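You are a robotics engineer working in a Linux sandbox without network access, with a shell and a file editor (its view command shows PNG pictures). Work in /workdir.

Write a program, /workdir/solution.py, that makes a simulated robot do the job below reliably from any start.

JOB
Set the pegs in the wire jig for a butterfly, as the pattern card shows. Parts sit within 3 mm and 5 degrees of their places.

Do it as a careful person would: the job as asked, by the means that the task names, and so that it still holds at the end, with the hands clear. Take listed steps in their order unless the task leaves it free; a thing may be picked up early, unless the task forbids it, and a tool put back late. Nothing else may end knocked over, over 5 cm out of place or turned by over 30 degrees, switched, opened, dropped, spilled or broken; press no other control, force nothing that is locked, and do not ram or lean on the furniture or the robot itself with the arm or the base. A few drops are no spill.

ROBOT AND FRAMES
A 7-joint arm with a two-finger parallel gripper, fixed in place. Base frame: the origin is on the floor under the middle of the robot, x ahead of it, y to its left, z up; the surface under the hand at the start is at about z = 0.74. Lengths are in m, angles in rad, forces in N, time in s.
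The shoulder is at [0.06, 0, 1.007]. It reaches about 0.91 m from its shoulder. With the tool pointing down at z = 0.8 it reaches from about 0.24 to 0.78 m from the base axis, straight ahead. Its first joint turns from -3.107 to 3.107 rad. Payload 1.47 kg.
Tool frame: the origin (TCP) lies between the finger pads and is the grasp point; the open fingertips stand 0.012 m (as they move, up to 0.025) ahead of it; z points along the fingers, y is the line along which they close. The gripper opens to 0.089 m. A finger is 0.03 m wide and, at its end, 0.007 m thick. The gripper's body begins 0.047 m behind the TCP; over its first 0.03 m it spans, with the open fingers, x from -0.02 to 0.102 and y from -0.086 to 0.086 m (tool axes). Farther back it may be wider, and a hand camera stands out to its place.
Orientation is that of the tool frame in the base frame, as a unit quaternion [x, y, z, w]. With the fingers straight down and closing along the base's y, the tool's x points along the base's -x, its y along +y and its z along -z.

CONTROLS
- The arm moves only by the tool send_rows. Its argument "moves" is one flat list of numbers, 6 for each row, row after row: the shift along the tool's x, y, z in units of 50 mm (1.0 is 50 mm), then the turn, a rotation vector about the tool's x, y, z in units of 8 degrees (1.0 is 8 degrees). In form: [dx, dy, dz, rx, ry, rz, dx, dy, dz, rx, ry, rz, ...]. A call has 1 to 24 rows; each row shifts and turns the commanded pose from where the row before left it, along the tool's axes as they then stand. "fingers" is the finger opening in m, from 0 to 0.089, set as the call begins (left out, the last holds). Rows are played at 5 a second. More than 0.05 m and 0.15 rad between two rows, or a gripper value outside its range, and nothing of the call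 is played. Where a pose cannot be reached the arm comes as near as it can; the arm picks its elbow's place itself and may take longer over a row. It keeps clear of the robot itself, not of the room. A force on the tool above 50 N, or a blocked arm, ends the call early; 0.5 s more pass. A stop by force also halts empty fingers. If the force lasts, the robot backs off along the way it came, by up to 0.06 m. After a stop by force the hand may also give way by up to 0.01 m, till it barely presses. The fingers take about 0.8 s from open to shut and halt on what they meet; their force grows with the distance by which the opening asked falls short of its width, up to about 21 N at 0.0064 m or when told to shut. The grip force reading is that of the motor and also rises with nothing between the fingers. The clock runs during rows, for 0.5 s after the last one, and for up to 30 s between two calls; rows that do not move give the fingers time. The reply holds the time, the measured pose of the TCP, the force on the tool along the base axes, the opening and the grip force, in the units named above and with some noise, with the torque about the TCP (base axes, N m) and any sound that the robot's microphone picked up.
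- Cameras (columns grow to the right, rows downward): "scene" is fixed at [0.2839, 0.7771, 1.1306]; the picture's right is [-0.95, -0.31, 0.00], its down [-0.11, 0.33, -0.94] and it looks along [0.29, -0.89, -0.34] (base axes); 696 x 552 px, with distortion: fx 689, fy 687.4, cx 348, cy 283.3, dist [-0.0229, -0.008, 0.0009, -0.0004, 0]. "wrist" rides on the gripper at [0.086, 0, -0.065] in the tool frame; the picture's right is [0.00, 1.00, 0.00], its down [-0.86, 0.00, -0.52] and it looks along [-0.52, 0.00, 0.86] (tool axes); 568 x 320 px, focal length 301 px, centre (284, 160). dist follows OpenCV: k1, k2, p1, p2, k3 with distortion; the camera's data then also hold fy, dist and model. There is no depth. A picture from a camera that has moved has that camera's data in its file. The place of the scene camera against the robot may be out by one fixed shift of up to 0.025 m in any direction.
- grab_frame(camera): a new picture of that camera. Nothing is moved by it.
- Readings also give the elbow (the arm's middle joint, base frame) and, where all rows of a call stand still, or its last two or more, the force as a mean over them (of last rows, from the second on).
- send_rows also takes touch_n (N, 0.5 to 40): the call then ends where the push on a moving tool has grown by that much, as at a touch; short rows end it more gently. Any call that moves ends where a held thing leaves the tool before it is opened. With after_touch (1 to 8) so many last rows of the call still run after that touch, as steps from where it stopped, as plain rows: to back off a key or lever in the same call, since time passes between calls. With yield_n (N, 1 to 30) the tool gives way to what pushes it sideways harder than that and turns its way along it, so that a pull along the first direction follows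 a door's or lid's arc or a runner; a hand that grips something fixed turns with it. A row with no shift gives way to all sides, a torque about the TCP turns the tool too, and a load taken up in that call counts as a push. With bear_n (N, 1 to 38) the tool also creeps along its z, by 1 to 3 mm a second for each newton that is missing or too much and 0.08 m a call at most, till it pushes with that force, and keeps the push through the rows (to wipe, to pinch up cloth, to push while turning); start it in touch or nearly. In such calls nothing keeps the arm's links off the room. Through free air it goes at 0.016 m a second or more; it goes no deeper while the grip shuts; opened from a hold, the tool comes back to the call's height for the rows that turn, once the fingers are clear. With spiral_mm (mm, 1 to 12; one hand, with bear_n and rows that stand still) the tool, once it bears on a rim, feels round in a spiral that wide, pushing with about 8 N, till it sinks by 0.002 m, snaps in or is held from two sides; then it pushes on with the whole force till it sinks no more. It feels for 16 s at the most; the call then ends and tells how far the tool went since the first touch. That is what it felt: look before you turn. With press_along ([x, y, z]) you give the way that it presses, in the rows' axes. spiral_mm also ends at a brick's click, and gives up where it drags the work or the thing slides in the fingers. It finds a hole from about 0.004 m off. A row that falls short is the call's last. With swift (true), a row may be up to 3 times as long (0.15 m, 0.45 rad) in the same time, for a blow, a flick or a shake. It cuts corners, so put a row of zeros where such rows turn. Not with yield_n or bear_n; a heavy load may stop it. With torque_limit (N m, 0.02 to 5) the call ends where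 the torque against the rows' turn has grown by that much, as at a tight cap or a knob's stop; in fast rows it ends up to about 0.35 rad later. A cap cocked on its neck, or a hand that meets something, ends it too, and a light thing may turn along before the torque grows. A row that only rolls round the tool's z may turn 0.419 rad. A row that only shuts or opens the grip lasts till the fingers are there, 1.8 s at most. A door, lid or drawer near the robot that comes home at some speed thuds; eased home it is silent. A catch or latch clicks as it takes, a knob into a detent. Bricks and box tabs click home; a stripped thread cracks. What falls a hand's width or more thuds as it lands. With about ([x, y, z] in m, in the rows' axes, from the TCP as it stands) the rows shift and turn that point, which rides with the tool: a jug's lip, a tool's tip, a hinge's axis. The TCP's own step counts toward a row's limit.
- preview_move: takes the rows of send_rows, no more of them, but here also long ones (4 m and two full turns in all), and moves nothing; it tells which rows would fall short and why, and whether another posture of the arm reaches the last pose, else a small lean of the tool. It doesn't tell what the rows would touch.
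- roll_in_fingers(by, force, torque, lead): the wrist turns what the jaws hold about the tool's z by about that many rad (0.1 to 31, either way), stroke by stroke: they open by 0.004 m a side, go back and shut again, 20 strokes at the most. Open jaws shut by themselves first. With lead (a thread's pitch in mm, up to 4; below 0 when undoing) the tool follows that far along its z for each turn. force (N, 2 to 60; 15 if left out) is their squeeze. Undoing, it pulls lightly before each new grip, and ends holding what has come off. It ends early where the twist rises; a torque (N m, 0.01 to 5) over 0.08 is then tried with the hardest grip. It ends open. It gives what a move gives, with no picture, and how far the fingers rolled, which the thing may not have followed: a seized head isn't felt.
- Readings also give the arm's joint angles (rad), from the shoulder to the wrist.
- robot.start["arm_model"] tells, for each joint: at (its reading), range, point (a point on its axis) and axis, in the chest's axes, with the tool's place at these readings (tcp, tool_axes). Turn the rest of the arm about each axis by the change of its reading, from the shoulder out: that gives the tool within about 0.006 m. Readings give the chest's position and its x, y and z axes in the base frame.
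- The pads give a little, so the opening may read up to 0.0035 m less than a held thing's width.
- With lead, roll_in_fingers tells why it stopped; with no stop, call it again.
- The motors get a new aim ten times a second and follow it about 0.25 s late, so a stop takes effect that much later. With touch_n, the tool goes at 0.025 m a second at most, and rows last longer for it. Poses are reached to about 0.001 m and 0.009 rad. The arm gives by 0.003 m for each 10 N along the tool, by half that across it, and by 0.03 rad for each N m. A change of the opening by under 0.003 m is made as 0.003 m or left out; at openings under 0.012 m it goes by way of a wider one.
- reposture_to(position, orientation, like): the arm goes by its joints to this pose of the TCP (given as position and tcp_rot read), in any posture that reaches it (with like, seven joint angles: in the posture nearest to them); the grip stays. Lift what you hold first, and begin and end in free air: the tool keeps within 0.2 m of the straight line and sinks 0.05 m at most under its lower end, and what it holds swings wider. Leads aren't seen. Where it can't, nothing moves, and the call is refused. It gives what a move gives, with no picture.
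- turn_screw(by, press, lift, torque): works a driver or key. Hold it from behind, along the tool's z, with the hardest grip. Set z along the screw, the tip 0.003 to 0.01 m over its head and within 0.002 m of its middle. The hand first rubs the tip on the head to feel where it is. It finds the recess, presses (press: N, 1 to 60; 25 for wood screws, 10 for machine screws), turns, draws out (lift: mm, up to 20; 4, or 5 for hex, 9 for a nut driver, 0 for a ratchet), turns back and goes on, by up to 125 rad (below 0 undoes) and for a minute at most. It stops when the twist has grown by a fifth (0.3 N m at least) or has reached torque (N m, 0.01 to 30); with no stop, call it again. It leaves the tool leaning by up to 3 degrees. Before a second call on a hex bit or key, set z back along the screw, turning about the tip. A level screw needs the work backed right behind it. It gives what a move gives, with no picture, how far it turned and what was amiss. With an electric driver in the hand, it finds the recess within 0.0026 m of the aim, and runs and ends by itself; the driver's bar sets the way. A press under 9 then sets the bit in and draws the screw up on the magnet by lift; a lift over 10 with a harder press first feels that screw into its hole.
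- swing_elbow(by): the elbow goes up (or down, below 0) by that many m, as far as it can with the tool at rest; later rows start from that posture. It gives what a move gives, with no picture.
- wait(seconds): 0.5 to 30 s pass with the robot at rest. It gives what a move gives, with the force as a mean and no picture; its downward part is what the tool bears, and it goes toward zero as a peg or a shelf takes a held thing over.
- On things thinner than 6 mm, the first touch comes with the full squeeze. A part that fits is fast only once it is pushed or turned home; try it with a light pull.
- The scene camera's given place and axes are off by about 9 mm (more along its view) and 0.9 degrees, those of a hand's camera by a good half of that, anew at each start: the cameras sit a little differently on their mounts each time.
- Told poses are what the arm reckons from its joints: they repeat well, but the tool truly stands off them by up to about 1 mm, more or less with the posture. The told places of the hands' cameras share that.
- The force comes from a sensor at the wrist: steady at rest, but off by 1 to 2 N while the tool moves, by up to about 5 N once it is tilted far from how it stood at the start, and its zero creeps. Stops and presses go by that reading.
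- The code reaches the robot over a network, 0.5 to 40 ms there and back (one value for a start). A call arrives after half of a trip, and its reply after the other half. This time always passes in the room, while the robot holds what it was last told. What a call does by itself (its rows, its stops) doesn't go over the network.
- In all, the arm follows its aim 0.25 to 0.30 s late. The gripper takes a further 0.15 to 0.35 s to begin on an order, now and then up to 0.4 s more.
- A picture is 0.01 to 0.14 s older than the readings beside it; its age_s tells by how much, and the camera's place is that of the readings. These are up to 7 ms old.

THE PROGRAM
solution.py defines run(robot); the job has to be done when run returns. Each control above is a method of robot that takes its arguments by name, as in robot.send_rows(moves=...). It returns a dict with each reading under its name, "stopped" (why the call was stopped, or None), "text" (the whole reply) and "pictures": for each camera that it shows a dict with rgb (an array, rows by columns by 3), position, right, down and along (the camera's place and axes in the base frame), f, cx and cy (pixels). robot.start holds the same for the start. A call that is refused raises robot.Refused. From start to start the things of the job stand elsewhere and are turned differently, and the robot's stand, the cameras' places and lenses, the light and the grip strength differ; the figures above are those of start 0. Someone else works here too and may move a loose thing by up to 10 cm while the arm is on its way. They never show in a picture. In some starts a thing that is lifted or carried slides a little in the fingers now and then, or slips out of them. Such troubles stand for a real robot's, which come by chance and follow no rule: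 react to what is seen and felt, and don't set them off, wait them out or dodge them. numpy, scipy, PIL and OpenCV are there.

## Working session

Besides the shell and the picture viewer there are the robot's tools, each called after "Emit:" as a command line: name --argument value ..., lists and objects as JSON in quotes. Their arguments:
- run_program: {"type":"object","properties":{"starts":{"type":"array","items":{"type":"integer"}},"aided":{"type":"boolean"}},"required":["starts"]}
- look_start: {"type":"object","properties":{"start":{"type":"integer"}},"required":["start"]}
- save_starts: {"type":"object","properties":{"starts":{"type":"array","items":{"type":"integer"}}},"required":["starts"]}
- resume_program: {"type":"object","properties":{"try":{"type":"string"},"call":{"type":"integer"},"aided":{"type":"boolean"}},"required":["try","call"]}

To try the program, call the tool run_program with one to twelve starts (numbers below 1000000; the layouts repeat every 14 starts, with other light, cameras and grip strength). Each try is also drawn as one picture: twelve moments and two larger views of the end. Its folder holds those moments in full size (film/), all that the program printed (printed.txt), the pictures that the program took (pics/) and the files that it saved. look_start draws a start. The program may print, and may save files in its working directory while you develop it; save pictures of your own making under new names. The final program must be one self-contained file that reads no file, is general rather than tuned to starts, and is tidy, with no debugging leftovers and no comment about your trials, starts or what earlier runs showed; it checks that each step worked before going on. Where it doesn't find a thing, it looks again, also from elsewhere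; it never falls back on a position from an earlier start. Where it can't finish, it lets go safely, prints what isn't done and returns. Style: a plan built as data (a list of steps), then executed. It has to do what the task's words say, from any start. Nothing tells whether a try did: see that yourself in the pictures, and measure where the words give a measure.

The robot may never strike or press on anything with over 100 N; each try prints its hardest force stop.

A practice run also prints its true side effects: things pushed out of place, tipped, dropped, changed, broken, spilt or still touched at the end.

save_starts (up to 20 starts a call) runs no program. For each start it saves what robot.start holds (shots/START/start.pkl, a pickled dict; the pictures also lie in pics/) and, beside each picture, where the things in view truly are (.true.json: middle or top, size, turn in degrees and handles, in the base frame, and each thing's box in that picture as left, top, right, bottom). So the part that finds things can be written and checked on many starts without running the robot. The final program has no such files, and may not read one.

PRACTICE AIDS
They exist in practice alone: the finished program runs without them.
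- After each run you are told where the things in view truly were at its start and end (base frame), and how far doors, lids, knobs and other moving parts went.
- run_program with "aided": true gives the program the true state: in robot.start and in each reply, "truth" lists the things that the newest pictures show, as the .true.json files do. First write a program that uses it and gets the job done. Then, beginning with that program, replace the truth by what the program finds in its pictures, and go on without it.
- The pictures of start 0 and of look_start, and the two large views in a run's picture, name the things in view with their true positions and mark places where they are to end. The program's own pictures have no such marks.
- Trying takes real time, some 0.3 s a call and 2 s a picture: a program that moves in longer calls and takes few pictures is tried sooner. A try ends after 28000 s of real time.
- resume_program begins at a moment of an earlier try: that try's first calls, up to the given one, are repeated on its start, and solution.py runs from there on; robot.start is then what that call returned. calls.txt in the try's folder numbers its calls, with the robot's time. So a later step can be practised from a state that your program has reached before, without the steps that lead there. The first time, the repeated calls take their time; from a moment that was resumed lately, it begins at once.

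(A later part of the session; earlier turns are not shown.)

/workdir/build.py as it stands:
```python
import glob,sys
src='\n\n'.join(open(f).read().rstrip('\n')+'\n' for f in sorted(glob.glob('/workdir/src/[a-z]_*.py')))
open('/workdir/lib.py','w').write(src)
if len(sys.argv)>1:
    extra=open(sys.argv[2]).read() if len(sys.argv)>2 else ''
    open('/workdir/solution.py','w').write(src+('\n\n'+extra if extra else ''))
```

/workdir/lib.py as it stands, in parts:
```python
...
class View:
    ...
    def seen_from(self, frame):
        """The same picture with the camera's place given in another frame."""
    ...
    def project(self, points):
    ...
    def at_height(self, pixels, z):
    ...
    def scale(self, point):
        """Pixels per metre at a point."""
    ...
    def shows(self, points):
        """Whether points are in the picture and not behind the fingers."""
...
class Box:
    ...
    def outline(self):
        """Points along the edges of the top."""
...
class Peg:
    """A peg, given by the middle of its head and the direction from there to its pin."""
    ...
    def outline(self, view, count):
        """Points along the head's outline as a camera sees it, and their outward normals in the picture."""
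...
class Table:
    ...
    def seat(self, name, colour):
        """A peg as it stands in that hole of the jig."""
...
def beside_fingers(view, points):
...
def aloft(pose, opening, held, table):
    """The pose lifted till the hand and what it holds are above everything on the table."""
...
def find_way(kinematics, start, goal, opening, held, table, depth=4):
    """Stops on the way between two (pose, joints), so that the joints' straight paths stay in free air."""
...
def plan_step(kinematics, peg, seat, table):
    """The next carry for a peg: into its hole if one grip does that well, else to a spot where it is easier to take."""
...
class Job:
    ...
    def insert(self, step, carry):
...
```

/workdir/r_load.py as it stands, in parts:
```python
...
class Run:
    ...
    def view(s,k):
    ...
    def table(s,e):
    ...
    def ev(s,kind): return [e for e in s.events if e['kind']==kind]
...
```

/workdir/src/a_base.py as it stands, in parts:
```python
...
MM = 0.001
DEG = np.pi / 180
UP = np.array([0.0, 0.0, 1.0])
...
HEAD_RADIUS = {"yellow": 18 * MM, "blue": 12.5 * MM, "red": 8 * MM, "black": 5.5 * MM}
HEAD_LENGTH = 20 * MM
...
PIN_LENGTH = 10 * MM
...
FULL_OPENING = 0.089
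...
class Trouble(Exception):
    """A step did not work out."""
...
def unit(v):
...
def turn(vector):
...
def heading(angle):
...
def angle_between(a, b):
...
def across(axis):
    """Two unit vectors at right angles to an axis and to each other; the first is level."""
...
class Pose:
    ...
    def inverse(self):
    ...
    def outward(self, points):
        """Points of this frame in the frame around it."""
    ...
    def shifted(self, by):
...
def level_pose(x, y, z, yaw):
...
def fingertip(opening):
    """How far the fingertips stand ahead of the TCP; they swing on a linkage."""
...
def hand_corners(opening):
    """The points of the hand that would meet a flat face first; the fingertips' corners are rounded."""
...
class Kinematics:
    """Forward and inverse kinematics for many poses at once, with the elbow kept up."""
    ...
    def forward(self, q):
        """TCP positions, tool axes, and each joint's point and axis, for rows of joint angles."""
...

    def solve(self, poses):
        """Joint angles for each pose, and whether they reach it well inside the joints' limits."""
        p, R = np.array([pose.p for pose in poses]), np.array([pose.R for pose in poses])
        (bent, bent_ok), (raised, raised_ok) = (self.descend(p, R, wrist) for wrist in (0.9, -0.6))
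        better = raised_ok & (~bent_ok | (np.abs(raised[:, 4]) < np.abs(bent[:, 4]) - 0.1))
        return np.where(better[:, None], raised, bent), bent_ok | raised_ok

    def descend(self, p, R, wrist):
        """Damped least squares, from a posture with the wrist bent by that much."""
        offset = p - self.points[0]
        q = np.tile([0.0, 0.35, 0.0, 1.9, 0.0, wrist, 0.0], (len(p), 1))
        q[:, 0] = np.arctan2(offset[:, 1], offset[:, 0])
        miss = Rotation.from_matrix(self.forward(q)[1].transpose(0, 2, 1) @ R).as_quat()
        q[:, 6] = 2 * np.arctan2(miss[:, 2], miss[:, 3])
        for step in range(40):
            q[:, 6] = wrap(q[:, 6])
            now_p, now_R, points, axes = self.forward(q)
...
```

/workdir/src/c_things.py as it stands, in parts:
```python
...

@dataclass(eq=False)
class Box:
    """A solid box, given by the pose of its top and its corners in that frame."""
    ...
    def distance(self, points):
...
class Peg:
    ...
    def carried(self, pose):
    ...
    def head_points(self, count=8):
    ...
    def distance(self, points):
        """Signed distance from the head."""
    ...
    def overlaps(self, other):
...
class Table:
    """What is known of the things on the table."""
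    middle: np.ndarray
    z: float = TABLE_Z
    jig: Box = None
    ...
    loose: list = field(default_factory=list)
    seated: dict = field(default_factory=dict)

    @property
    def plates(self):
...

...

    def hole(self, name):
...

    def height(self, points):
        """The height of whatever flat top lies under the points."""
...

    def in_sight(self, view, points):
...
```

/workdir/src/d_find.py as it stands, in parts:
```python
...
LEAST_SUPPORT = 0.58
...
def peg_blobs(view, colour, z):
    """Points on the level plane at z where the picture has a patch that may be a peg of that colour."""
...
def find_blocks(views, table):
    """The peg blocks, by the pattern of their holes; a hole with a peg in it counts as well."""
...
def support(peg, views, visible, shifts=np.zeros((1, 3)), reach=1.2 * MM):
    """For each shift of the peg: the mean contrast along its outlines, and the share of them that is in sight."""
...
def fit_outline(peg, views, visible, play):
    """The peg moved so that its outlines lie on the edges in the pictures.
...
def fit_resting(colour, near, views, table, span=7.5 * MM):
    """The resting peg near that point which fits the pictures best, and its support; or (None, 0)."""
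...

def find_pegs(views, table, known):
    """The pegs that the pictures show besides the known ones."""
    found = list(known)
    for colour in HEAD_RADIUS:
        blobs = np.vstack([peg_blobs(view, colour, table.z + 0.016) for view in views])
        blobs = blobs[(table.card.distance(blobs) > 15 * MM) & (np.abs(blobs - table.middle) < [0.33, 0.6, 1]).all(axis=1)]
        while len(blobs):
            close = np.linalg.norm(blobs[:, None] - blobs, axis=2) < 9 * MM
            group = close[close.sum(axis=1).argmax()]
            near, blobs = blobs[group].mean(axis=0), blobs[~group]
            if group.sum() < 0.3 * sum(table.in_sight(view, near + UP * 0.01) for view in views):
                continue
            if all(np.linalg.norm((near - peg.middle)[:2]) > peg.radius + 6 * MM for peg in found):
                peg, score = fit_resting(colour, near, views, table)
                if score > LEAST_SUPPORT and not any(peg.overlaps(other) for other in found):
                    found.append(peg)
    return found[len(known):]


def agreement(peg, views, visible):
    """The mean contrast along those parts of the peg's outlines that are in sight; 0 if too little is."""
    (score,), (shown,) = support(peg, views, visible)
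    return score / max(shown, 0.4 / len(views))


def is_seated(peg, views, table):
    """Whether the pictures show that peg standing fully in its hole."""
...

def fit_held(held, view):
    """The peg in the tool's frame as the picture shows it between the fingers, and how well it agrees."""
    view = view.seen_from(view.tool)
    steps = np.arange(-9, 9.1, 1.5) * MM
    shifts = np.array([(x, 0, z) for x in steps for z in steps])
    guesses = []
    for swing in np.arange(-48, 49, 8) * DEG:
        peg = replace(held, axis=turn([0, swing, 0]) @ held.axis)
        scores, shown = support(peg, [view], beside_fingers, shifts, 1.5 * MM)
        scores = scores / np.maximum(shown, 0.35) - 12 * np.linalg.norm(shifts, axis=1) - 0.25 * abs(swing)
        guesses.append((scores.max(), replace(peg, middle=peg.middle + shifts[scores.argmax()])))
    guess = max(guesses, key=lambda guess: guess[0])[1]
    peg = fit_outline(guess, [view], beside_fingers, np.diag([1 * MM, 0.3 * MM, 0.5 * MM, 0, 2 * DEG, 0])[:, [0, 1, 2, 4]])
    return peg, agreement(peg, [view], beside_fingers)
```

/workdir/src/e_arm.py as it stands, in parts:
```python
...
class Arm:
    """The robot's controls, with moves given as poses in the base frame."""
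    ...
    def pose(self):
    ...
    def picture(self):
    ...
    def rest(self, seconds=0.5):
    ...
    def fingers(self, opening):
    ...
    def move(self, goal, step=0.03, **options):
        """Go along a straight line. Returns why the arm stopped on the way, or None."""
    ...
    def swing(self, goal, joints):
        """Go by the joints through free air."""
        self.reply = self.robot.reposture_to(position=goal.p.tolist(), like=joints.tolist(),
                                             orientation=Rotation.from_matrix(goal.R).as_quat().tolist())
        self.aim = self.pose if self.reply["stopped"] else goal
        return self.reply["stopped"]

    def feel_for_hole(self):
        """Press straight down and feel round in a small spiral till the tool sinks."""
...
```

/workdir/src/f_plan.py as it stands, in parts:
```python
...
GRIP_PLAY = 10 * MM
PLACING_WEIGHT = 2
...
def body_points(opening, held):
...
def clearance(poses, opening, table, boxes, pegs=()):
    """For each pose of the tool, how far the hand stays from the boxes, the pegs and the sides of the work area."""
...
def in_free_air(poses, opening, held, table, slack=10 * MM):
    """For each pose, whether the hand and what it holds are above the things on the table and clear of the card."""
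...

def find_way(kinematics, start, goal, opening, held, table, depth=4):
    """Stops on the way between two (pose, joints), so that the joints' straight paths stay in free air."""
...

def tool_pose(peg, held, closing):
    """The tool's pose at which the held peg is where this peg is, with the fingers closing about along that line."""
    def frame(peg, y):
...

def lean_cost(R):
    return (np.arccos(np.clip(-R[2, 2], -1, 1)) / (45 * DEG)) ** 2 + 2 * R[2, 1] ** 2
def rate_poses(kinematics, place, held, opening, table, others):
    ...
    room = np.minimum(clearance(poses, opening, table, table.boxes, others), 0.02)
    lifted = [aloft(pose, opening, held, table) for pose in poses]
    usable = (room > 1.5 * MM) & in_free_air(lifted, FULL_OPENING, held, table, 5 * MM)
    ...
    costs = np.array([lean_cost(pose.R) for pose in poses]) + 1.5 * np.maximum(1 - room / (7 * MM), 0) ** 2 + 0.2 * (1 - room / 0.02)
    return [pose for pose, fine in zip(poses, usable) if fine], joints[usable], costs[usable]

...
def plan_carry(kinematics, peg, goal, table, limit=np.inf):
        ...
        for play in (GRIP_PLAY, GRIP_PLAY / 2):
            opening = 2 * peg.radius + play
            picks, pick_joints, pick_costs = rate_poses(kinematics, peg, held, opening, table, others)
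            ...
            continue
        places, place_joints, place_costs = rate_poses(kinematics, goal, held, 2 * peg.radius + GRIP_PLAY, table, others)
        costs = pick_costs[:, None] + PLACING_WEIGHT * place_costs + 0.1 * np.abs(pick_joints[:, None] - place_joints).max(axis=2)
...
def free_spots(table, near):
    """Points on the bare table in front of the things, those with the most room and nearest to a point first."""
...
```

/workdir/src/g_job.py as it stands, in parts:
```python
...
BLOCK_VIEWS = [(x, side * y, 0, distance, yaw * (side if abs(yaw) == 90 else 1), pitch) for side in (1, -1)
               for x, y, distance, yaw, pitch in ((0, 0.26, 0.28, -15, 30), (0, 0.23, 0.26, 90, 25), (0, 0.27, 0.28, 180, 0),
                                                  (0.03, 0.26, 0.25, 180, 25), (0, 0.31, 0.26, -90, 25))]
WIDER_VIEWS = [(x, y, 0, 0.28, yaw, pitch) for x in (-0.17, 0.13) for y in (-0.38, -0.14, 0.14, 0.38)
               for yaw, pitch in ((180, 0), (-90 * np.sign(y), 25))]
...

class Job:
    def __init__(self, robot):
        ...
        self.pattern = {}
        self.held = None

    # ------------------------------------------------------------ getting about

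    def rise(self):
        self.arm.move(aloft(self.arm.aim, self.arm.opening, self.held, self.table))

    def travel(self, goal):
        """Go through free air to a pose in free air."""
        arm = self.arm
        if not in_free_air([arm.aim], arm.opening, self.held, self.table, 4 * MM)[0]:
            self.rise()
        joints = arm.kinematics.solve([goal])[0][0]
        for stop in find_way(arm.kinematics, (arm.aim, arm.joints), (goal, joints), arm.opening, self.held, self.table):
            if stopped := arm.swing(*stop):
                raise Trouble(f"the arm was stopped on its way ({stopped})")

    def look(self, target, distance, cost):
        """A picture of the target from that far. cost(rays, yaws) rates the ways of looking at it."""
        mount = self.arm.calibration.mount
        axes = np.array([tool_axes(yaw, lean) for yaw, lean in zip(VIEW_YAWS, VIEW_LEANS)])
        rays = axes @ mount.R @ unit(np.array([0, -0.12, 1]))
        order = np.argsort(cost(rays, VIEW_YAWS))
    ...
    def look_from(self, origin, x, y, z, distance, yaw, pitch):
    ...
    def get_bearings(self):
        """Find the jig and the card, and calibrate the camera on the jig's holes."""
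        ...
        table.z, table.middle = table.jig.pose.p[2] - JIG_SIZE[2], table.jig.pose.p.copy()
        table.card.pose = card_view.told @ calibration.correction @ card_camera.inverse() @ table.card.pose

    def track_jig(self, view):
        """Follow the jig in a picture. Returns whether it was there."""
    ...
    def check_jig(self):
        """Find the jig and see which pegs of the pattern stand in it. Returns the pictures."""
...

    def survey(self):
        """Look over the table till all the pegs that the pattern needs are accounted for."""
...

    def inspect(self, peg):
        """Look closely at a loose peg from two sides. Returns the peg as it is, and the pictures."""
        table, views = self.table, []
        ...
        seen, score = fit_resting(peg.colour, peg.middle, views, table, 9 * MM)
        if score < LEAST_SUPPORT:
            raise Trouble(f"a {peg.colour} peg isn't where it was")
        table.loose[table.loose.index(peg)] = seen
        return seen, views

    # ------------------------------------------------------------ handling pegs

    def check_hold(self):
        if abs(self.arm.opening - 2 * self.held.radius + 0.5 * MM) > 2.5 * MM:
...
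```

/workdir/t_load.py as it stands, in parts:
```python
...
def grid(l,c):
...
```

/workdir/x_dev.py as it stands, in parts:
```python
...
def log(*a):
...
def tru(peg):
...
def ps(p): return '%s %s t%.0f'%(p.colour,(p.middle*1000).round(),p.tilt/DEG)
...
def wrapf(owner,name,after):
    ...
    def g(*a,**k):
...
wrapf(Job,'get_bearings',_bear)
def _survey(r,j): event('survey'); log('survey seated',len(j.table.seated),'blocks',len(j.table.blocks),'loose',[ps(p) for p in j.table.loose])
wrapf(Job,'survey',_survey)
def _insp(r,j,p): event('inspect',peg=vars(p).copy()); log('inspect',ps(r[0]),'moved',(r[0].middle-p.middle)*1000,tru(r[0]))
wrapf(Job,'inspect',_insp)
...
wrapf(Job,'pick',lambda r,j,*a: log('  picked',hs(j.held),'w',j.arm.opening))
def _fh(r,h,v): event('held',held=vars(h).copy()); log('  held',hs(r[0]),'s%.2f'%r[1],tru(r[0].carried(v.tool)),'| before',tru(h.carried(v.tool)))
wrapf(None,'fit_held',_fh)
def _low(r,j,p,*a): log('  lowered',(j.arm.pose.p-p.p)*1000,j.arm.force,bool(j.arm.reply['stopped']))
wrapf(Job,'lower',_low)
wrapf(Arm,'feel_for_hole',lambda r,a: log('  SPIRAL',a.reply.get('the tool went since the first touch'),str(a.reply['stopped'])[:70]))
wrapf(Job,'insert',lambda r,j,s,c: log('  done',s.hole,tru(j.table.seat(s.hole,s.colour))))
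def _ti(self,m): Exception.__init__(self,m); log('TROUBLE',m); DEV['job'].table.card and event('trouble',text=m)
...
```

```bash
cd /workdir && wc -l runs/011*/calls.txt; awk '{t=$0; if (NR>1) print}' runs/011*/calls.txt | sed -n '500,530p' | cut -c1-220
```

```text
878 runs/011_start0/calls.txt
501 945.9 s reposture_to
502 946.2 s grab_frame
503 951.0 s reposture_to
504 952.8 s reposture_to
505 954.3 s reposture_to
506 955.8 s reposture_to
507 956.1 s grab_frame
508 958.1 s send_rows
509 958.8 s send_rows
510 961.4 s send_rows
511 963.0 s send_rows
512 964.1 s send_rows
513 965.0 s send_rows
514 965.7 s reposture_to
515 969.0 s send_rows
516 970.6 s send_rows
517 971.6 s send_rows
518 973.9 s send_rows
519 974.7 s send_rows
520 975.8 s send_rows
521 978.3 s reposture_to
522 978.6 s grab_frame
523 982.7 s reposture_to
524 983.0 s grab_frame
525 988.4 s reposture_to
526 988.7 s grab_frame
527 992.5 s reposture_to
528 992.8 s grab_frame
529 994.8 s reposture_to
530 995.1 s grab_frame
531 1000.5 s reposture_to
```

```bash
cd /workdir && python3 build.py && cat > /tmp/a.py <<'E'
import sys; sys.path.insert(0,'/workdir')
from r_load import *
np.set_printoptions(precision=2,suppress=True)
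r=Run('011*'); e=[e for e in r.ev('inspect') if e['shot']==162][0]; tb=r.table(e); K=Kinematics(r.d['start'])
peg=[p for p in tb.loose if p.colour=='blue'][0]
c=plan_step(K,peg,tb.seat('G2','blue'),tb)
a=aloft(c.pick,.025,c.held,tb); b=aloft(c.place,.025,c.held,tb)
q=K.solve([a,b])[0]; print(a.p,q[0]); 
for s in find_way(K,(a,q[0]),(b,q[1]),.025,c.held,tb): print(s[0].p,s[1])
print(K.limits.T)
E
python3 /tmp/a.py
```

```text
[0.4  0.27 0.83] [ 0.07  0.59 -0.    2.49 -1.35 -1.03  0.07]
[0.46 0.16 0.85] [ 0.54 -0.07 -0.07  2.64  1.25  0.15 -2.82]
[0.51 0.06 0.84] [ 0.16  0.03 -0.    2.51 -1.09  0.36 -1.47]
[[-3.05 -2.02 -3.05 -0.05 -3.05 -1.66 -3.05]
 [ 3.05  2.06  3.05  3.16  3.05  3.11  3.05]]
```

```bash
cd /workdir && df -h . | tail -1; du -sh runs/011*; cat t_held.py; cat t_show.py | head -30; cat t_load.py
```

```text
/dev/vda        252G  1.9G   80G   3% /
77M	runs/011_start0
from r_load import *
import sys
r=Run(sys.argv[1]); E=r.ev('held')[:13]; V=[r.view(e['shot']) for e in E]
for ch in (0.5,1,1.5):
  lib.CHAMFER=ch*MM; out=[]
  for e,v in zip(E,V):
    h=Peg(**e['held']); f,s=fit_held(h,v); vt=v.seen_from(v.tool)
    out.append('%s %.1f %.1f g%.0f s%.2f/%.2f'%(h.colour[:3],*((f.middle-h.middle)[[0,2]]*1000),(np.arctan2(f.axis[0],f.axis[2])-np.arctan2(h.axis[0],h.axis[2]))/DEG,s,agreement(h,[vt],beside_fingers)))
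  print(ch,' | '.join(out))
v=V[1].seen_from(V[1].tool); lib.CHAMFER=1*MM
cv2.imwrite('v/a.png',grid([crop(V[k].seen_from(V[k].tool),Peg(**E[k]['held']),(0,255,0),z*MM,400) for k,z in((1,20),(3,17),(6,17),(10,26))],4))
from t_load import *
def crop(v,peg,col=(0,255,0),size=26*MM,N=150,look=False):
    c=v.project(peg.middle); s=N/(2*size*v.scale(peg.middle))
    M=np.array([[s,0,N/2-s*c[0]],[0,s,N/2-s*c[1]]])
    src=bgr(v)
    if look:
        L=v.looks[peg.colour]
        if peg.colour=='black': L=(L-sample(L,c[None])[0])/1.5+0.8
        src=np.repeat((np.clip(L,0,1)*255).astype(np.uint8)[...,None],3,2)
    im=cv2.warpAffine(src,M,(N,N),flags=cv2.INTER_CUBIC)
    for u in list(v.project(peg.outline(v,30)[0]))+[v.project(peg.tip)]:
        cv2.circle(im,tuple(np.rint((M@np.r_[u,1])*16).astype(int)),12,col,-1,shift=4)
    return im
if __name__=='__main__':
  rows=[]
  for i,col,c in [(2,'blue',[0.615,-0.174]),(4,'blue',[0.664,-0.23]),(4,'red',[0.658,0.336]),(8,'black',[0.764,0.22]),(10,'yellow',[0.616,0.39]),(10,'blue',[.661,-.018]),(6,'black',[.80175,.12044])]:
    d=load(i,True,('card','side','block'))
    tb=Table(z=d['J'].p[2]-.016,jig=jig_at(d['J'])); tb.card=read_card(d['views'][1],d['J'].p+[.22,0,.11])[0]
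    vs=[v for v in d['views'][2:] if v]; tb.blocks=find_blocks(vs,tb)
    p,s=fit_resting(col,np.r_[c,.756],vs,tb); print(i,s,p.middle*1000,p.tilt/DEG)
    vs=[v for v in vs if v.shows(np.r_[c,.756])][:5]
    r=[crop(v,p) for v in vs]+[crop(v,p,look=True) for v in vs]
    rows+=r+[r[0]*0]*(10-len(r))
  cv2.imwrite('v/a.png',grid(rows,10))
import pickle,glob,os,sys
os.system('python3 /workdir/build.py')
from lib import *
import lib
np.set_printoptions(suppress=True,linewidth=200,precision=2)
DIRS=['runs/005_start0']+[f'runs/006_start{i}' for i in range(1,13)]
def load(i,cal=True,only=None):
    d=pickle.load(open(DIRS[i]+'/data.pkl','rb')); d['mount']=Pose(*d['mount'])
    c=nudge(np.zeros(6))
    if cal: c=nudge(pickle.load(open('cal.pkl','rb'))[i][:6])
    C=Calibration(d['mount'],c,np.array([.025,0,-.025])); d['C']=C
    d['views']=[View(s['pic'],s['w'],C) if only is None or s['tag'] in only else None for s in d['shots']]
    d['J']=level_pose(*pickle.load(open('cal.pkl','rb'))[i][6:])
    d['tags']=[s['tag'] for s in d['shots']]
    d['jig']=[t for t in d['things'] if t['name']=='wire jig'][0]
    return d
def bgr(v,s=1): return cv2.resize(np.clip(v.rgb[:,:,::-1],0,255).astype(np.uint8),None,fx=s,fy=s,interpolation=cv2.INTER_CUBIC)
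def dots(im,px,s=1,col=(0,255,0),r=1):
    for u in np.reshape(px,(-1,2)):
        if np.abs(u).max()<5000: cv2.circle(im,tuple(np.rint(((u+.5)*s-.5)*16).astype(int)),r*16,col,-1,shift=4)
def grid(l,c):
    H=max(i.shape[0] for i in l);W=max(i.shape[1] for i in l)
    l=[np.pad(i,((0,H-i.shape[0]),(0,W-i.shape[1]),(0,0))) for i in l]
    while len(l)%c: l=l+[np.zeros_like(l[0])]
    return np.vstack([np.hstack(l[i:i+c]) for i in range(0,len(l),c)])
```

```bash
cd /workdir && cat > /tmp/a.py <<'E'
import sys; sys.path.insert(0,'/workdir')
from r_load import *
r=Run('011*'); E=r.ev('held'); ims=[]
for k in (0,1,4,6,7,8,9,11):
    e=E[k]; v=r.view(e['shot']); v=v.seen_from(v.tool); h=Peg(**e['held'])
    c=v.project(np.array([0,0,.02])); s=3.0; N=330
    M=np.array([[s,0,N/2-s*c[0]],[0,s,N/2-s*c[1]]]); src=(255*(v.rgb[:,:,::-1]/255)**.6).astype(np.uint8)
    im=cv2.warpAffine(src,M,(N,N),flags=cv2.INTER_CUBIC)
    pts=h.outline(v,30)[0]; vis=beside_fingers(v,pts)
    for u,ok in zip(v.project(pts),vis): cv2.circle(im,tuple(np.rint((M@np.r_[u,1])*16).astype(int)),16,(0,255,0) if ok else (0,0,255),-1,shift=4)
    ims.append(im)
cv2.imwrite('v/a.png',grid(ims,4))
E
python3 /tmp/a.py
```

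```text
(no output)
```

View /workdir/v/a.png

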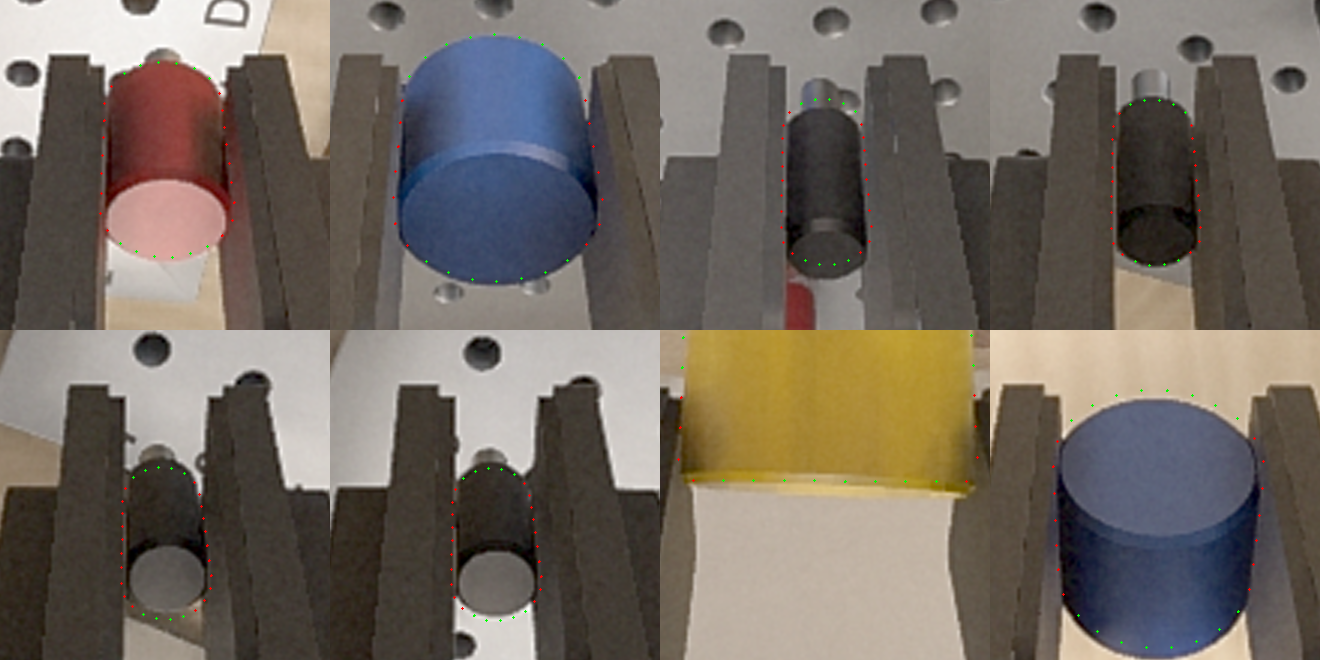

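```bash
cd /workdir && python3 - <<'E'
import re
def sub(f,a,b,n=1):
    s=open(f).read(); assert s.count(a)>=1,(f,a); assert n==0 or s.count(a)==n,(f,a,s.count(a)); open(f,'w').write(s.replace(a,b))
# kinematics with an optional seed
sub('src/a_base.py','''    def solve(self, poses):
        """Joint angles for each pose, and whether they reach it well inside the joints' limits."""
        p, R = np.array([pose.p for pose in poses]), np.array([pose.R for pose in poses])
        (bent, bent_ok), (raised, raised_ok) = (self.descend(p, R, wrist) for wrist in (0.9, -0.6))
        better = raised_ok & (~bent_ok | (np.abs(raised[:, 4]) < np.abs(bent[:, 4]) - 0.1))
        return np.where(better[:, None], raised, bent), bent_ok | raised_ok

    def descend(self, p, R, wrist):
        """Damped least squares, from a posture with the wrist bent by that much."""
        offset = p - self.points[0]
        q = np.tile([0.0, 0.35, 0.0, 1.9, 0.0, wrist, 0.0], (len(p), 1))
        q[:, 0] = np.arctan2(offset[:, 1], offset[:, 0])
        miss = Rotation.from_matrix(self.forward(q)[1].transpose(0, 2, 1) @ R).as_quat()
        q[:, 6] = 2 * np.arctan2(miss[:, 2], miss[:, 3])
        for step in range(40):
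''','''    def solve(self, poses, near=None):
        """Joint angles for each pose, and whether they reach it well inside the joints' limits."""
        p, R = np.array([pose.p for pose in poses]), np.array([pose.R for pose in poses])
        if near is not None:
            return self.descend(p, R, np.tile(near, (len(p), 1)))
        (bent, bent_ok), (raised, raised_ok) = (self.descend(p, R, self.guess(p, R, wrist)) for wrist in (0.9, -0.6))
        better = raised_ok & (~bent_ok | (np.abs(raised[:, 4]) < np.abs(bent[:, 4]) - 0.1))
        return np.where(better[:, None], raised, bent), bent_ok | raised_ok

    def guess(self, p, R, wrist):
        """Postures that face the poses, with the wrist bent by that much."""
        offset = p - self.points[0]
        q = np.tile([0.0, 0.35, 0.0, 1.9, 0.0, wrist, 0.0], (len(p), 1))
        q[:, 0] = np.arctan2(offset[:, 1], offset[:, 0])
        miss = Rotation.from_matrix(self.forward(q)[1].transpose(0, 2, 1) @ R).as_quat()
        q[:, 6] = 2 * np.arctan2(miss[:, 2], miss[:, 3])
        return q

    def path(self, start, end, count):
        """The tool's poses while the joints go straight from one posture to another, without the ends."""
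        return [Pose(p, R) for p, R in zip(*self.forward(np.linspace(start, end, count + 2)[1:-1])[:2])]

    def descend(self, p, R, q):
        """Damped least squares from the postures q."""
        for step in range(40):
''')
s=open('src/f_plan.py').read()
a=s.index('def find_way'); b=s.index('def tool_pose(')
s=s[:a]+'''def next_stop(kinematics, start, goal, opening, held, table):
    """The goal, or a stop on the way to it, that the joints reach through free air. All are (pose, joints)."""
    for _ in range(5):
        path = kinematics.path(start[1], goal[1], 13)
        if in_free_air(path, opening, held, table).all():
            return goal
        between = aloft(Pose((start[0].p + goal[0].p) / 2, path[6].R), opening, held, table)
        inward = -unit(between.p * [1, 1, 0])
        options = [between.shifted(UP * up + inward * back) for back in (0, 0.03, -0.05, 0.07, 0.13) for up in (0.01, 0.05)]
        joints, reached = kinematics.solve(options, (start[1] + goal[1]) / 2)
        if not reached.any():
            joints, reached = kinematics.solve(options)
        usable = np.flatnonzero(reached & in_free_air(options, opening, held, table, 0))
        if not len(usable):
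            break
        goal = options[usable[0]], joints[usable[0]]
    raise Trouble("there is no free way for the arm")


'''+s[b:]
open('src/f_plan.py','w').write(s)
sub('src/e_arm.py','''        """Go by the joints through free air."""
        self.reply = self.robot.reposture_to(position=goal.p.tolist(), like=joints.tolist(),
                                             orientation=Rotation.from_matrix(goal.R).as_quat().tolist())
        self.aim''','''        """Go by the joints through free air; where that is refused, take the same path in short straight moves."""
        try:
            self.reply = self.robot.reposture_to(position=goal.p.tolist(), like=joints.tolist(),
                                                 orientation=Rotation.from_matrix(goal.R).as_quat().tolist())
        except self.robot.Refused:
            return next(filter(None, map(self.move, self.kinematics.path(self.joints, joints, 5) + [goal])), None)
        self.aim''')
E
python3 build.py; cat > /tmp/a.py <<'E'
import sys; sys.path.insert(0,'/workdir')
from r_load import *
np.set_printoptions(precision=2,suppress=True)
r=Run('011*'); e=[e for e in r.ev('inspect') if e['shot']==162][0]; tb=r.table(e); K=Kinematics(r.d['start'])
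peg=[p for p in tb.loose if p.colour=='blue'][0]
c=plan_step(K,peg,tb.seat('G2','blue'),tb)
a=aloft(c.pick,.025,c.held,tb); b=aloft(c.place,.025,c.held,tb)
q=K.solve([a,b])[0]; print(a.p,q[0]); s=(a,q[0]); g=(b,q[1])
while s is not g:
    s=next_stop(K,s,g,.025,c.held,tb); print(s[0].p,s[1])
print([ (t['name'],t.get('size')) for t in r.shots[1]['truth'] if 'peg' not in t['name'] or 'block' in t['name']])
E
python3 /tmp/a.py
```

```text
[0.4  0.27 0.83] [ 0.07  0.59 -0.    2.49 -1.35 -1.03  0.07]
[0.43 0.22 0.85] [ 0.01  0.37 -0.    2.3  -1.89 -0.76  0.28]
[0.51 0.06 0.84] [ 0.16  0.03 -0.    2.51 -1.09  0.36 -1.47]
[('wire jig', [0.23, 0.186, 0.016]), ('pale peg block', [0.2, 0.11, 0.018])]
```

```bash
cd /workdir && cp -r src /tmp/src_v1 && python3 - <<'E'
def sub(f,a,b,n=1):
    s=open(f).read(); assert s.count(a)>=1,(f,a); assert n==0 or s.count(a)==n,(f,a,s.count(a)); open(f,'w').write(s.replace(a,b))
def cut(f,a,b,new):
    s=open(f).read(); i=s.index(a); k=s.index(b,i) if b else len(s); open(f,'w').write(s[:i]+new+s[k:])
F='src/f_plan.py'
cut(F,'def tool_pose(','def lean_cost','''def tool_pose(peg, held, like):
    """The tool's pose, turned as little as may be from those axes, at which the held peg is where this peg is."""
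    axis = like @ held.axis
    R = turn(unit(np.cross(axis, peg.axis)) * angle_between(axis, peg.axis)) @ like
    return Pose(peg.middle - R @ held.middle, R)


def tool_poses(peg, held):
    """Such poses all round the peg's axis, as far as the fingers point more down than sideways."""
    first = np.c_[(*across(peg.axis), peg.axis)] @ np.c_[(*across(held.axis), held.axis)].T
    return [Pose(peg.middle - R @ held.middle, R) for R in turn(np.outer(np.arange(0, 360, 15) * DEG, peg.axis)) @ first
            if R[2, 2] < -np.cos(62 * DEG) and abs(R[2, 1]) < np.sin(35 * DEG)]


def drawn_back(pose):
    """The pose from which the open fingers slide down past a peg to this one."""
    closing = pose.R[:, 1]
    return pose.shifted(25 * MM * unit(UP - closing[2] * closing))


def grip_width(held):
    """The opening of the fingers on a peg that is given in the tool's frame."""
    return HEAD_LENGTH + PIN_LENGTH if abs(held.axis[1]) > 0.5 else 2 * held.radius


def side_grips(colour, slant):
    """Ways to hold a peg by the sides of its head, with its pin at that angle to the fingers, as (cost, held peg)."""
    tip, axis = fingertip(2 * HEAD_RADIUS[colour]), np.array([np.sin(slant), 0, np.cos(slant)])
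    middles = np.array([(x * MM, 0, tip - back * MM) for x in range(-12, 13, 2) for back in range(-4, 11)])
    line = middles[:, None] + axis * np.linspace(-0.5, 0.5, 41)[:, None] * HEAD_LENGTH
    between = (np.abs(line[..., 0]) < 14 * MM) & (line[..., 2] < tip - 0.3 * MM)
    length = between.mean(axis=1) * HEAD_LENGTH
    depth = np.where(between, np.minimum(tip - line[..., 2], 15 * MM - np.abs(line[..., 0])), 0).max(axis=1)
    cost = (np.maximum(13 * MM - length, 0) / (5 * MM)) ** 2 + (np.maximum(6 * MM - depth, 0) / (3 * MM)) ** 2
    cost += 0.4 * np.abs(middles[:, 0]) / (12 * MM)
    return [(cost[i], Peg(colour, middles[i], axis)) for i in np.flatnonzero((length > 6.5 * MM) & (depth > 3 * MM))]


def end_grips(colour, way):
    """Ways to hold a peg between its top and the tip of its pin, for one that lies along a wall."""
    z = fingertip(HEAD_LENGTH + PIN_LENGTH) - min(HEAD_RADIUS[colour] - 1.2 * MM, 7 * MM)
    return [(3 + abs(x) / 12, Peg(colour, np.array([x * MM, -way * PIN_LENGTH / 2, z]), np.array([0, way, 0])))
            for x in (0, 4, -4, 8, -8, 12, -12)]


def fitting_grips(peg, goal, table):
    """A choice of grips that keep the fingers off the flat tops under the peg and under its goal, the best first."""
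    families = [side_grips(peg.colour, slant) for slant in np.arange(-180, 180, 15) * DEG]
    choice = []
    for options in families + [end_grips(peg.colour, way) for way in (1.0, -1.0)]:
        middles, corners = np.array([held.middle for _, held in options]), hand_corners(grip_width(options[0][1]))
        gaps, leans = [], 0
        for place, weight in ((peg, 1), (goal, PLACING_WEIGHT)):
            poses = tool_poses(place, options[0][1])
            if poses:
                R = min(poses, key=lambda pose: pose.R[2, 2]).R
                gaps.append(place.middle[2] + (corners @ R[2]).min() - middles @ R[2] - table.height(place.middle))
                leans += weight * lean_cost(R)
        if len(gaps) == 2:
            gap = np.min(gaps, axis=0)
            costs = np.array([cost for cost, _ in options]) + 0.5 * np.maximum(1 - gap / (2.5 * MM), 0) ** 2
            kept = []
            for i in np.argsort(costs):
                if gap[i] > 0.8 * MM and all(np.linalg.norm(middles[i] - middles[k]) > 3.5 * MM for k in kept):
                    kept.append(i)
            choice += [(costs[i] + leans, costs[i], options[i][1]) for i in kept[:7]]
    return sorted(choice, key=lambda grip: grip[0])


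''')
sub(F,'lifted = [aloft(pose, opening, held, table) for pose in poses]','lifted = [aloft(drawn_back(pose), opening, held, table) for pose in poses]')
sub(F,'''    return [pose for pose, fine in zip''','''    costs += [3 * sum(np.linalg.norm(pose.p - other.p) < 0.015 and np.trace(pose.R.T @ other.R) > 2.85 for other in table.failed)
              for pose in poses]
    return [pose for pose, fine in zip''')
sub(F,'opening = 2 * peg.radius + play','opening = grip_width(held) + play')
sub(F,'held, 2 * peg.radius + GRIP_PLAY,','held, grip_width(held) + GRIP_PLAY,')
sub('src/c_things.py','''    """What is known of the things on the table."""''','''    """What is known of the things on the table, and the poses at which something has gone wrong."""''')
sub('src/c_things.py','''    seated: dict = field(default_factory=dict)
''','''    seated: dict = field(default_factory=dict)
    failed: list = field(default_factory=list)
''')
sub('src/c_things.py','''    def height(self, points):''','''    def failures(self, peg):
        return sum(np.linalg.norm((pose.p - peg.middle)[:2]) < 0.025 for pose in self.failed)

    def height(self, points):''')
D='src/d_find.py'
cut(D,'def find_pegs','def agreement','''def find_pegs(views, table, known):
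    """The pegs that the pictures show besides the known ones: where the rays to patches of a colour meet."""
    found, levels = list(known), table.z + np.array([7, 17, 27, 37]) * MM
    for colour in HEAD_RADIUS:
        pixels = [view.project(peg_blobs(view, colour, levels[1])) for view in views]
        points = np.array([np.vstack([view.at_height(blobs, z) for view, blobs in zip(views, pixels)]) for z in levels])
        points = points[:, (table.card.distance(points[0]) > 5 * MM) & (np.abs(points[1] - table.middle) < [0.35, 0.6, 1]).all(axis=1)]
        while points.size:
            closeness = np.maximum(1 - np.sum((points[:, :, None] - points[:, None]) ** 2, axis=3) / (9 * MM) ** 2, 0)
            level, first = np.unravel_index(closeness.sum(axis=2).argmax(), points.shape[:2])
            group = closeness[level, first] > 0
            near, points = points[level, group].mean(axis=0), points[:, ~group]
            watching = sorted((view for view in views if table.in_sight(view, near + 5 * MM * UP)), key=lambda view: -view.scale(near))
            if group.sum() < max(2, 0.3 * len(watching)):
                continue
            if all(np.linalg.norm((near - peg.middle)[:2]) > peg.radius + 4 * MM for peg in found):
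                peg, score = fit_resting(colour, near, watching[:6], table)
                if score > LEAST_SUPPORT and not any(peg.overlaps(other) for other in found):
                    found.append(peg)
    return found[len(known):]


''')
cut(D,'def fit_held',None,'''def fit_held(held, view):
    """The peg in the tool's frame as the picture shows it between the fingers.

    One picture tells little of depth and tilt, so these are only changed if the peg has plainly slid.
    """
    view = view.seen_from(view.tool)
    steps = np.arange(-9, 9.1, 1.5) * MM
    shifts = np.array([(x, 0, z) for x in steps for z in steps])
    guesses = []
    for swing in np.arange(-48, 49, 8) * DEG:
        peg = replace(held, axis=turn([0, swing, 0]) @ held.axis)
        scores, shown = support(peg, [view], beside_fingers, shifts, 1.5 * MM)
        scores = scores / np.maximum(shown, 0.35) - 12 * np.linalg.norm(shifts, axis=1) - 0.25 * abs(swing)
        guesses.append((scores.max(), replace(peg, middle=peg.middle + shifts[scores.argmax()])))
    guess = max(guesses, key=lambda guess: guess[0])[1]
    play = np.eye(6)[:, [0, 1, 2, 4]]
    stayed = fit_outline(held, [view], beside_fingers, play * [0.7 * MM, 0.1 * MM, 0.1 * MM, 0.1 * DEG])
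    slid = fit_outline(guess, [view], beside_fingers, play * [1 * MM, 0.1 * MM, 0.5 * MM, 2 * DEG])
    return slid if agreement(slid, [view], beside_fingers) > max(0.4, agreement(stayed, [view], beside_fingers) + 0.2) else stayed
''')
cut('src/e_arm.py','    def feel_for_hole',None,'''    def press(self, **options):
        """Press gently straight down, as far as the tool sinks."""
        self.reply = self.robot.send_rows(moves=[0.0] * 12, bear_n=4, press_along=(-self.aim.R[2]).tolist(), **options)
        self.aim = Pose(self.pose.p, self.aim.R)
''')
G='src/g_job.py'
cut(G,'@dataclass\nclass Step','class Job','''MOST_ROUNDS = 16
SEATED_DEPTH = 6.5 * MM


@dataclass
class Step:
    """Set this peg in this hole."""
    peg: Peg
    hole: str


''')
cut(G,'    def rise(','    def look(','''    def rise(self):
        self.arm.move(aloft(self.arm.aim, self.arm.opening, self.held, self.table))

    def travel(self, pose):
        """Go through free air to a pose in free air."""
        arm = self.arm
        if not in_free_air([arm.aim], arm.opening, self.held, self.table, 4 * MM)[0]:
            self.rise()
        goal = pose, arm.kinematics.solve([pose])[0][0]
        for _ in range(10):
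            stop = next_stop(arm.kinematics, (arm.aim, arm.joints), goal, arm.opening, self.held, self.table)
            if stopped := arm.swing(*stop):
                raise Trouble(f"the arm was stopped on its way ({stopped})")
            if stop is goal:
                return
        raise Trouble("the arm didn't get where it should")

''')
cut(G,'    def survey(','    def inspect(','''    def survey(self, offset):
        """Look over the table, aiming off by that much, till all the pegs that the pattern needs are accounted for."""
        table = self.table
        self.arm.fingers(FULL_OPENING)
        table.loose, views = [], self.check_jig()
        for specs in (BLOCK_VIEWS, WIDER_VIEWS):
            sure = [peg.colour for peg in table.loose if not table.failures(peg)] + list(table.seated.values())
            if not Counter(self.pattern.values()) - Counter(sure):
                return
            views += [self.look_from(table.middle + offset, *spec) for spec in specs]
            table.blocks = find_blocks(views, table)
            table.loose += find_pegs(views, table, table.pegs)

''')
sub(G,'''        if score < LEAST_SUPPORT:
            raise Trouble(f"a {peg.colour} peg isn't where it was")
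        table.loose[table.loose.index(peg)] = seen
        return seen, views
''','''        if score < 0.42:
            table.failed.append(level_pose(*peg.middle, 0))
            raise Trouble(f"a {peg.colour} peg isn't where it was")
        table.loose[table.loose.index(peg)] = seen
        return seen
''')
sub(G,'Returns the peg as it is, and the pictures.','Returns the peg as it is.')
cut(G,'    def check_hold',None,'''    def holding(self):
        """Whether the fingers still stand as wide as the peg that they took."""
        if self.held and abs(self.arm.opening - grip_width(self.held) + 0.5 * MM) > 2.5 * MM:
            self.held = None
        return self.held is not None

    def check_hold(self):
        if not self.holding():
            raise Trouble("the peg isn't between the fingers")

    def pick(self, peg, carry):
        arm, table = self.arm, self.table
        self.travel(aloft(drawn_back(carry.pick), FULL_OPENING, None, table))
        view = arm.picture()
        seen = fit_outline(peg, [view], table.in_sight, np.eye(6, 3) * [1.5 * MM, 1.5 * MM, 0.4 * MM])
        if table.in_sight(view, peg.head_points()).mean() > 0.5 and agreement(seen, [view], table.in_sight) < 0.3:
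            raise Trouble(f"the {peg.colour} peg has moved")
        goal = carry.pick.shifted(seen.middle - peg.middle)
        arm.fingers(carry.opening)
        if arm.move(drawn_back(goal), touch_n=4) or arm.move(goal, touch_n=2.5):
            if arm.pose.p[2] > goal.p[2] + 2.5 * MM:
                raise Trouble(f"the fingers met something on the way to the {peg.colour} peg")
            arm.move(arm.aim.shifted(0.7 * MM * UP))
        arm.fingers(0)
        x, _, z = arm.pose.inward(seen.middle)
        self.held = replace(carry.held, middle=np.array([x, carry.held.middle[1], z]))
        self.check_hold()
        self.rise()
        self.check_hold()
        table.loose.remove(peg)

    def let_go(self):
        width, self.held = grip_width(self.held), None
        self.arm.fingers(width + GRIP_PLAY)
        self.arm.move(drawn_back(self.arm.aim))
        self.rise()
        self.arm.fingers(FULL_OPENING)

    def hover(self, goal, carry):
        """Carry the peg to above its goal and see how it sits in the fingers. Returns the picture from there."""
        self.travel(aloft(tool_pose(goal, self.held, carry.place.R), self.arm.opening, self.held, self.table))
        view = self.arm.picture()
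        self.check_hold()
        self.held = fit_held(self.held, view)
        return view

    def lower(self, goal, carry, lift):
        """Bring the peg down from above towards its goal, slowly from that much over it, till it touches."""
        arm, table = self.arm, self.table
        pose = tool_pose(goal, self.held, carry.place.R)
        if clearance([pose.shifted(lift / 4 * UP)], arm.opening + GRIP_PLAY, table, table.boxes, table.pegs)[0] < -1.5 * MM:
            raise Trouble(f"the {goal.colour} peg has slid too far in the fingers")
        if arm.move(aloft(pose, arm.opening, self.held, table)):
            raise Trouble(f"the arm was stopped with the {goal.colour} peg")
        if not arm.move(pose.shifted(lift * UP), touch_n=3):
            arm.move(pose.shifted(-3 * MM * UP), step=2 * MM, touch_n=2.5)
        self.check_hold()

    def set_down(self, carry):
        """Put the held peg on the bare table. Returns the peg as it should be there."""
        self.hover(carry.goal, carry)
        self.lower(carry.goal, carry, 5 * MM)
        self.table.loose.append(self.held.carried(self.arm.pose))
        self.let_go()
        return self.table.loose[-1]

    def pin_depth(self, hole):
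        self.check_hold()
        return self.table.hole(hole)[2] - self.held.carried(self.arm.pose).tip[2]

    def insert(self, hole, carry):
        """Lower the pin into the hole; if it lands on the rim, press, and then feel round for the hole."""
        arm, table, colour = self.arm, self.table, self.held.colour
        for _ in range(3):
            if not self.track_jig(self.hover(table.seat(hole, colour), carry)):
                raise Trouble("the jig has moved")
            self.lower(table.seat(hole, colour), carry, PIN_LENGTH + 4 * MM)
            for search in ({}, {"spiral_mm": 4}):
                if self.pin_depth(hole) < SEATED_DEPTH:
                    arm.press(**search)
            if self.pin_depth(hole) >= SEATED_DEPTH:
                break
        else:
            raise Trouble(f"the {colour} peg didn't go into {hole}")
        self.let_go()
        view = arm.picture()
        if not (self.track_jig(view) and is_seated(table.seat(hole, colour), [view], table)):
            raise Trouble(f"the {colour} peg isn't seen to stand in {hole}")
        table.seated[hole] = colour

    def put_aside(self):
        """Free the hand and lift it clear: what it holds goes down on the bare table."""
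        arm, table = self.arm, self.table
        arm.rest()
        if not self.holding():
            arm.move(drawn_back(arm.aim))
            return self.rise()
        self.rise()
        poses = [arm.aim.shifted((spot - arm.aim.outward(self.held.middle)) * [1, 1, 0]) for spot in free_spots(table, arm.aim.p)]
        drop = (table.z - arm.aim.outward(body_points(arm.opening, self.held))[:, 2].min()) * UP
        low = [pose.shifted(drop) for pose in poses]
        usable = arm.kinematics.solve(low)[1] & (clearance(low, arm.opening + GRIP_PLAY, table, table.boxes, table.pegs) > 3 * MM)
        if usable.any():
            self.travel(poses[usable.argmax()])
        arm.move(arm.aim.shifted(drop - 10 * MM * UP), touch_n=2.5)
        self.let_go()

    # ------------------------------------------------------------ the plan

    def make_plan(self):
        """A step for each empty hole that there is a peg for.

        Pegs that are in the way on the jig come first, then standing ones, and last those that have given trouble.
        """
        table, plan = self.table, []
        holes = {hole: colour for hole, colour in self.pattern.items() if hole not in table.seated}
        for peg in sorted(table.loose, key=lambda peg: (table.failures(peg), table.jig.distance(peg.middle) > 0.03, peg.tilt)):
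            own = [hole for hole, colour in holes.items() if colour == peg.colour]
            if own:
                plan.append(Step(peg, own[0]))
                del holes[own[0]]
        return plan

    def do(self, step):
        """Bring a peg into its hole, by way of the bare table if one grip can't do it."""
        table, peg = self.table, step.peg
        for _ in range(4):
            peg = self.inspect(peg)
            carry = plan_step(self.arm.kinematics, peg, table.seat(step.hole, peg.colour), table)
            if not carry:
                break
            table.failed.append(carry.pick)
            self.pick(peg, carry)
            table.failed[-1] = carry.place
            if table.height(carry.goal.middle) > table.z:
                self.insert(step.hole, carry)
                return table.failed.pop()
            peg = self.set_down(carry)
            table.failed.pop()
        table.failed.append(level_pose(*peg.middle, 0))
        raise Trouble(f"there is no way to bring the {peg.colour} peg to {step.hole}")


def run(robot):
    job = Job(robot)
    for number in range(MOST_ROUNDS):
        try:
            if not job.calibrated:
                job.get_bearings()
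            job.survey(0.025 * heading(2.4 * number) * (number > 0))
            if job.table.seated == job.pattern:
                print("All pegs stand in the jig as the card shows.")
                return
            for step in job.make_plan():
                job.do(step)
        except (Trouble, robot.Refused) as trouble:
            print(f"Starting over: {trouble}.")
            try:
                job.put_aside()
            except (Trouble, robot.Refused) as trouble:
                print(f"The hand isn't free: {trouble}.")
    print("Not done:", [hole for hole in job.pattern if hole not in job.table.seated])
''')
sub(G,'''        self.held = None

    # ---''','''        self.held = None
        self.calibrated = False

    # ---''')
sub(G,'''card_camera.inverse() @ table.card.pose
''','''card_camera.inverse() @ table.card.pose
        self.calibrated = True
''')
X='x_dev.py'
sub(X,"def _survey(r,j):","def _survey(r,j,o):")
sub(X,"log('inspect',ps(r[0]),'moved',(r[0].middle-p.middle)*1000,tru(r[0]))","log('inspect',ps(r),'moved',(r.middle-p.middle)*1000,tru(r),'s%.2f'%DEV.get('score',0))")
sub(X,"log('  held',hs(r[0]),'s%.2f'%r[1],tru(r[0].carried(v.tool)),","log('  held',hs(r),'s%.2f'%agreement(r,[v.seen_from(v.tool)],beside_fingers),tru(r.carried(v.tool)),")
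sub(X,"def _low(r,j,p,*a): log('  lowered',(j.arm.pose.p-p.p)*1000,","def _low(r,j,g,*a): log('  lowered',(j.held.carried(j.arm.pose).tip-g.tip)*1000,")
sub(X,"wrapf(Arm,'feel_for_hole',lambda r,a: log('  SPIRAL',a.reply.get('the tool went since the first touch'),str(a.reply['stopped'])[:70]))",
'''_press=Arm.press
def press(a,**k):
    p=a.pose.p; _press(a,**k); log('  SPIRAL' if k else '  press',(a.pose.p-p)*1000,str(a.reply['stopped'])[:50])
Arm.press=press
wrapf(None,'fit_resting',lambda r,*a: DEV.__setitem__('score',r[1]))
_path=Kinematics.path
def path(k,a,b,n):
    if n==5: log('  REFUSED swing',a*100,b*100)
    return _path(k,a,b,n)
Kinematics.path=path''')
sub(X,"lambda r,j,s,c: log('  done',s.hole,tru(j.table.seat(s.hole,s.colour)))","lambda r,j,h,c: log('  done',h,tru(j.table.seat(h,j.pattern[h])))")
sub(X,"'loose',[ps(p) for p in j.table.loose])","'loose',len(j.table.loose),' '.join('%s%d'%(p.colour[:3],p.tilt/DEG) for p in j.table.loose))")
E
python3 build.py x x_dev.py; python3 t_plan.py 0 5 12 2>&1 | cut -c1-200
```

```text
-- 0
blu [ 625. -158.] t0 C2: [c0.4 g0 x0 b3 lean0>0 o10 0.3s]
blu [545. 357.] t0 G2: [c0.6 g0 x4 b3 lean0>0 o10 0.9s]
red [649. 350.] t0 E1: [c0.6 g0 x4 b3 lean0>0 o10 0.8s]
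red [ 663. -276.] t0 A3: [c0.5 g0 x0 b3 lean0>0 o10 0.5s]
red [616. 180.] t0 J3: [c0.4 g0 x0 b3 lean0>0 o10 0.3s]
bla [513. 313.] t0 D4: [c0.6 g0 x0 b3 lean0>0 o10 0.5s]
bla [ 518. -241.] t0 F4: [c0.8 g0 x4 b3 lean0>0 o10 1.0s]
bla [661. 174.] t0 A7: [c0.5 g0 x4 b3 lean0>0 o10 0.8s]
bla [ 518. -311.] t0 D7: [c0.8 g0 x4 b3 lean0>0 o10 1.0s]
yel [ 613. -395.] t37 B5: [c1.6 g30 x8 b3 lean7>30 o10 1.1s]
yel [657. 235.] t39 H5: [c1.7 g30 x8 b3 lean9>30 o10 2.2s]
red [ 513. -274.] t90 E5: [c5.2 g30 x-6 b0 lean60>30 o10 1.4s]
bla [513. 223.] t90 F7: [c6.5 g30 x-8 b-2 lean60>30 o10 1.4s]
bla [ 513. -354.] t90 J7: [c6.6 g30 x-8 b-2 lean60>30 o10 1.3s]
-- 5
blu [604. 424.] t90 C2: [c0.4 g-90 x0 b7 lean0>0 o10 1.1s] [c4.1 g30 x-2 b-1 lean60>30 o10 1.6s]
red [498. 327.] t90 J3: [c5.2 g30 x-6 b0 lean60>30 o10 1.3s]
red [508. 199.] t90 E5: [c5.2 g30 x-6 b0 lean60>30 o10 1.3s]
bla [ 513. -223.] t90 J7: [c6.5 g30 x-8 b-2 lean60>30 o10 1.3s]
blu [ 694. -292.] t180 G2: [c3.5 g120 x-6 b2 lean60>30 o10 1.3s] [c4.2 g30 x-2 b-1 lean60>30 o10 1.5s]
-- 12
yel [ 539. -149.] t90 H5: [c3.4 g30 x4 b2 lean60>30 o10 0.4s]
bla [ 639. -309.] t90 J7: [c1.0 g-90 x0 b4 lean0>0 o10 1.1s] [c6.4 g30 x-8 b-1 lean60>30 o10 1.2s]
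blu [686. 497.] t180 G2: [c3.3 g120 x-6 b2 lean60>30 o10 0.8s] [c4.1 g30 x-2 b-1 lean60>30 o10 1.5s]
```

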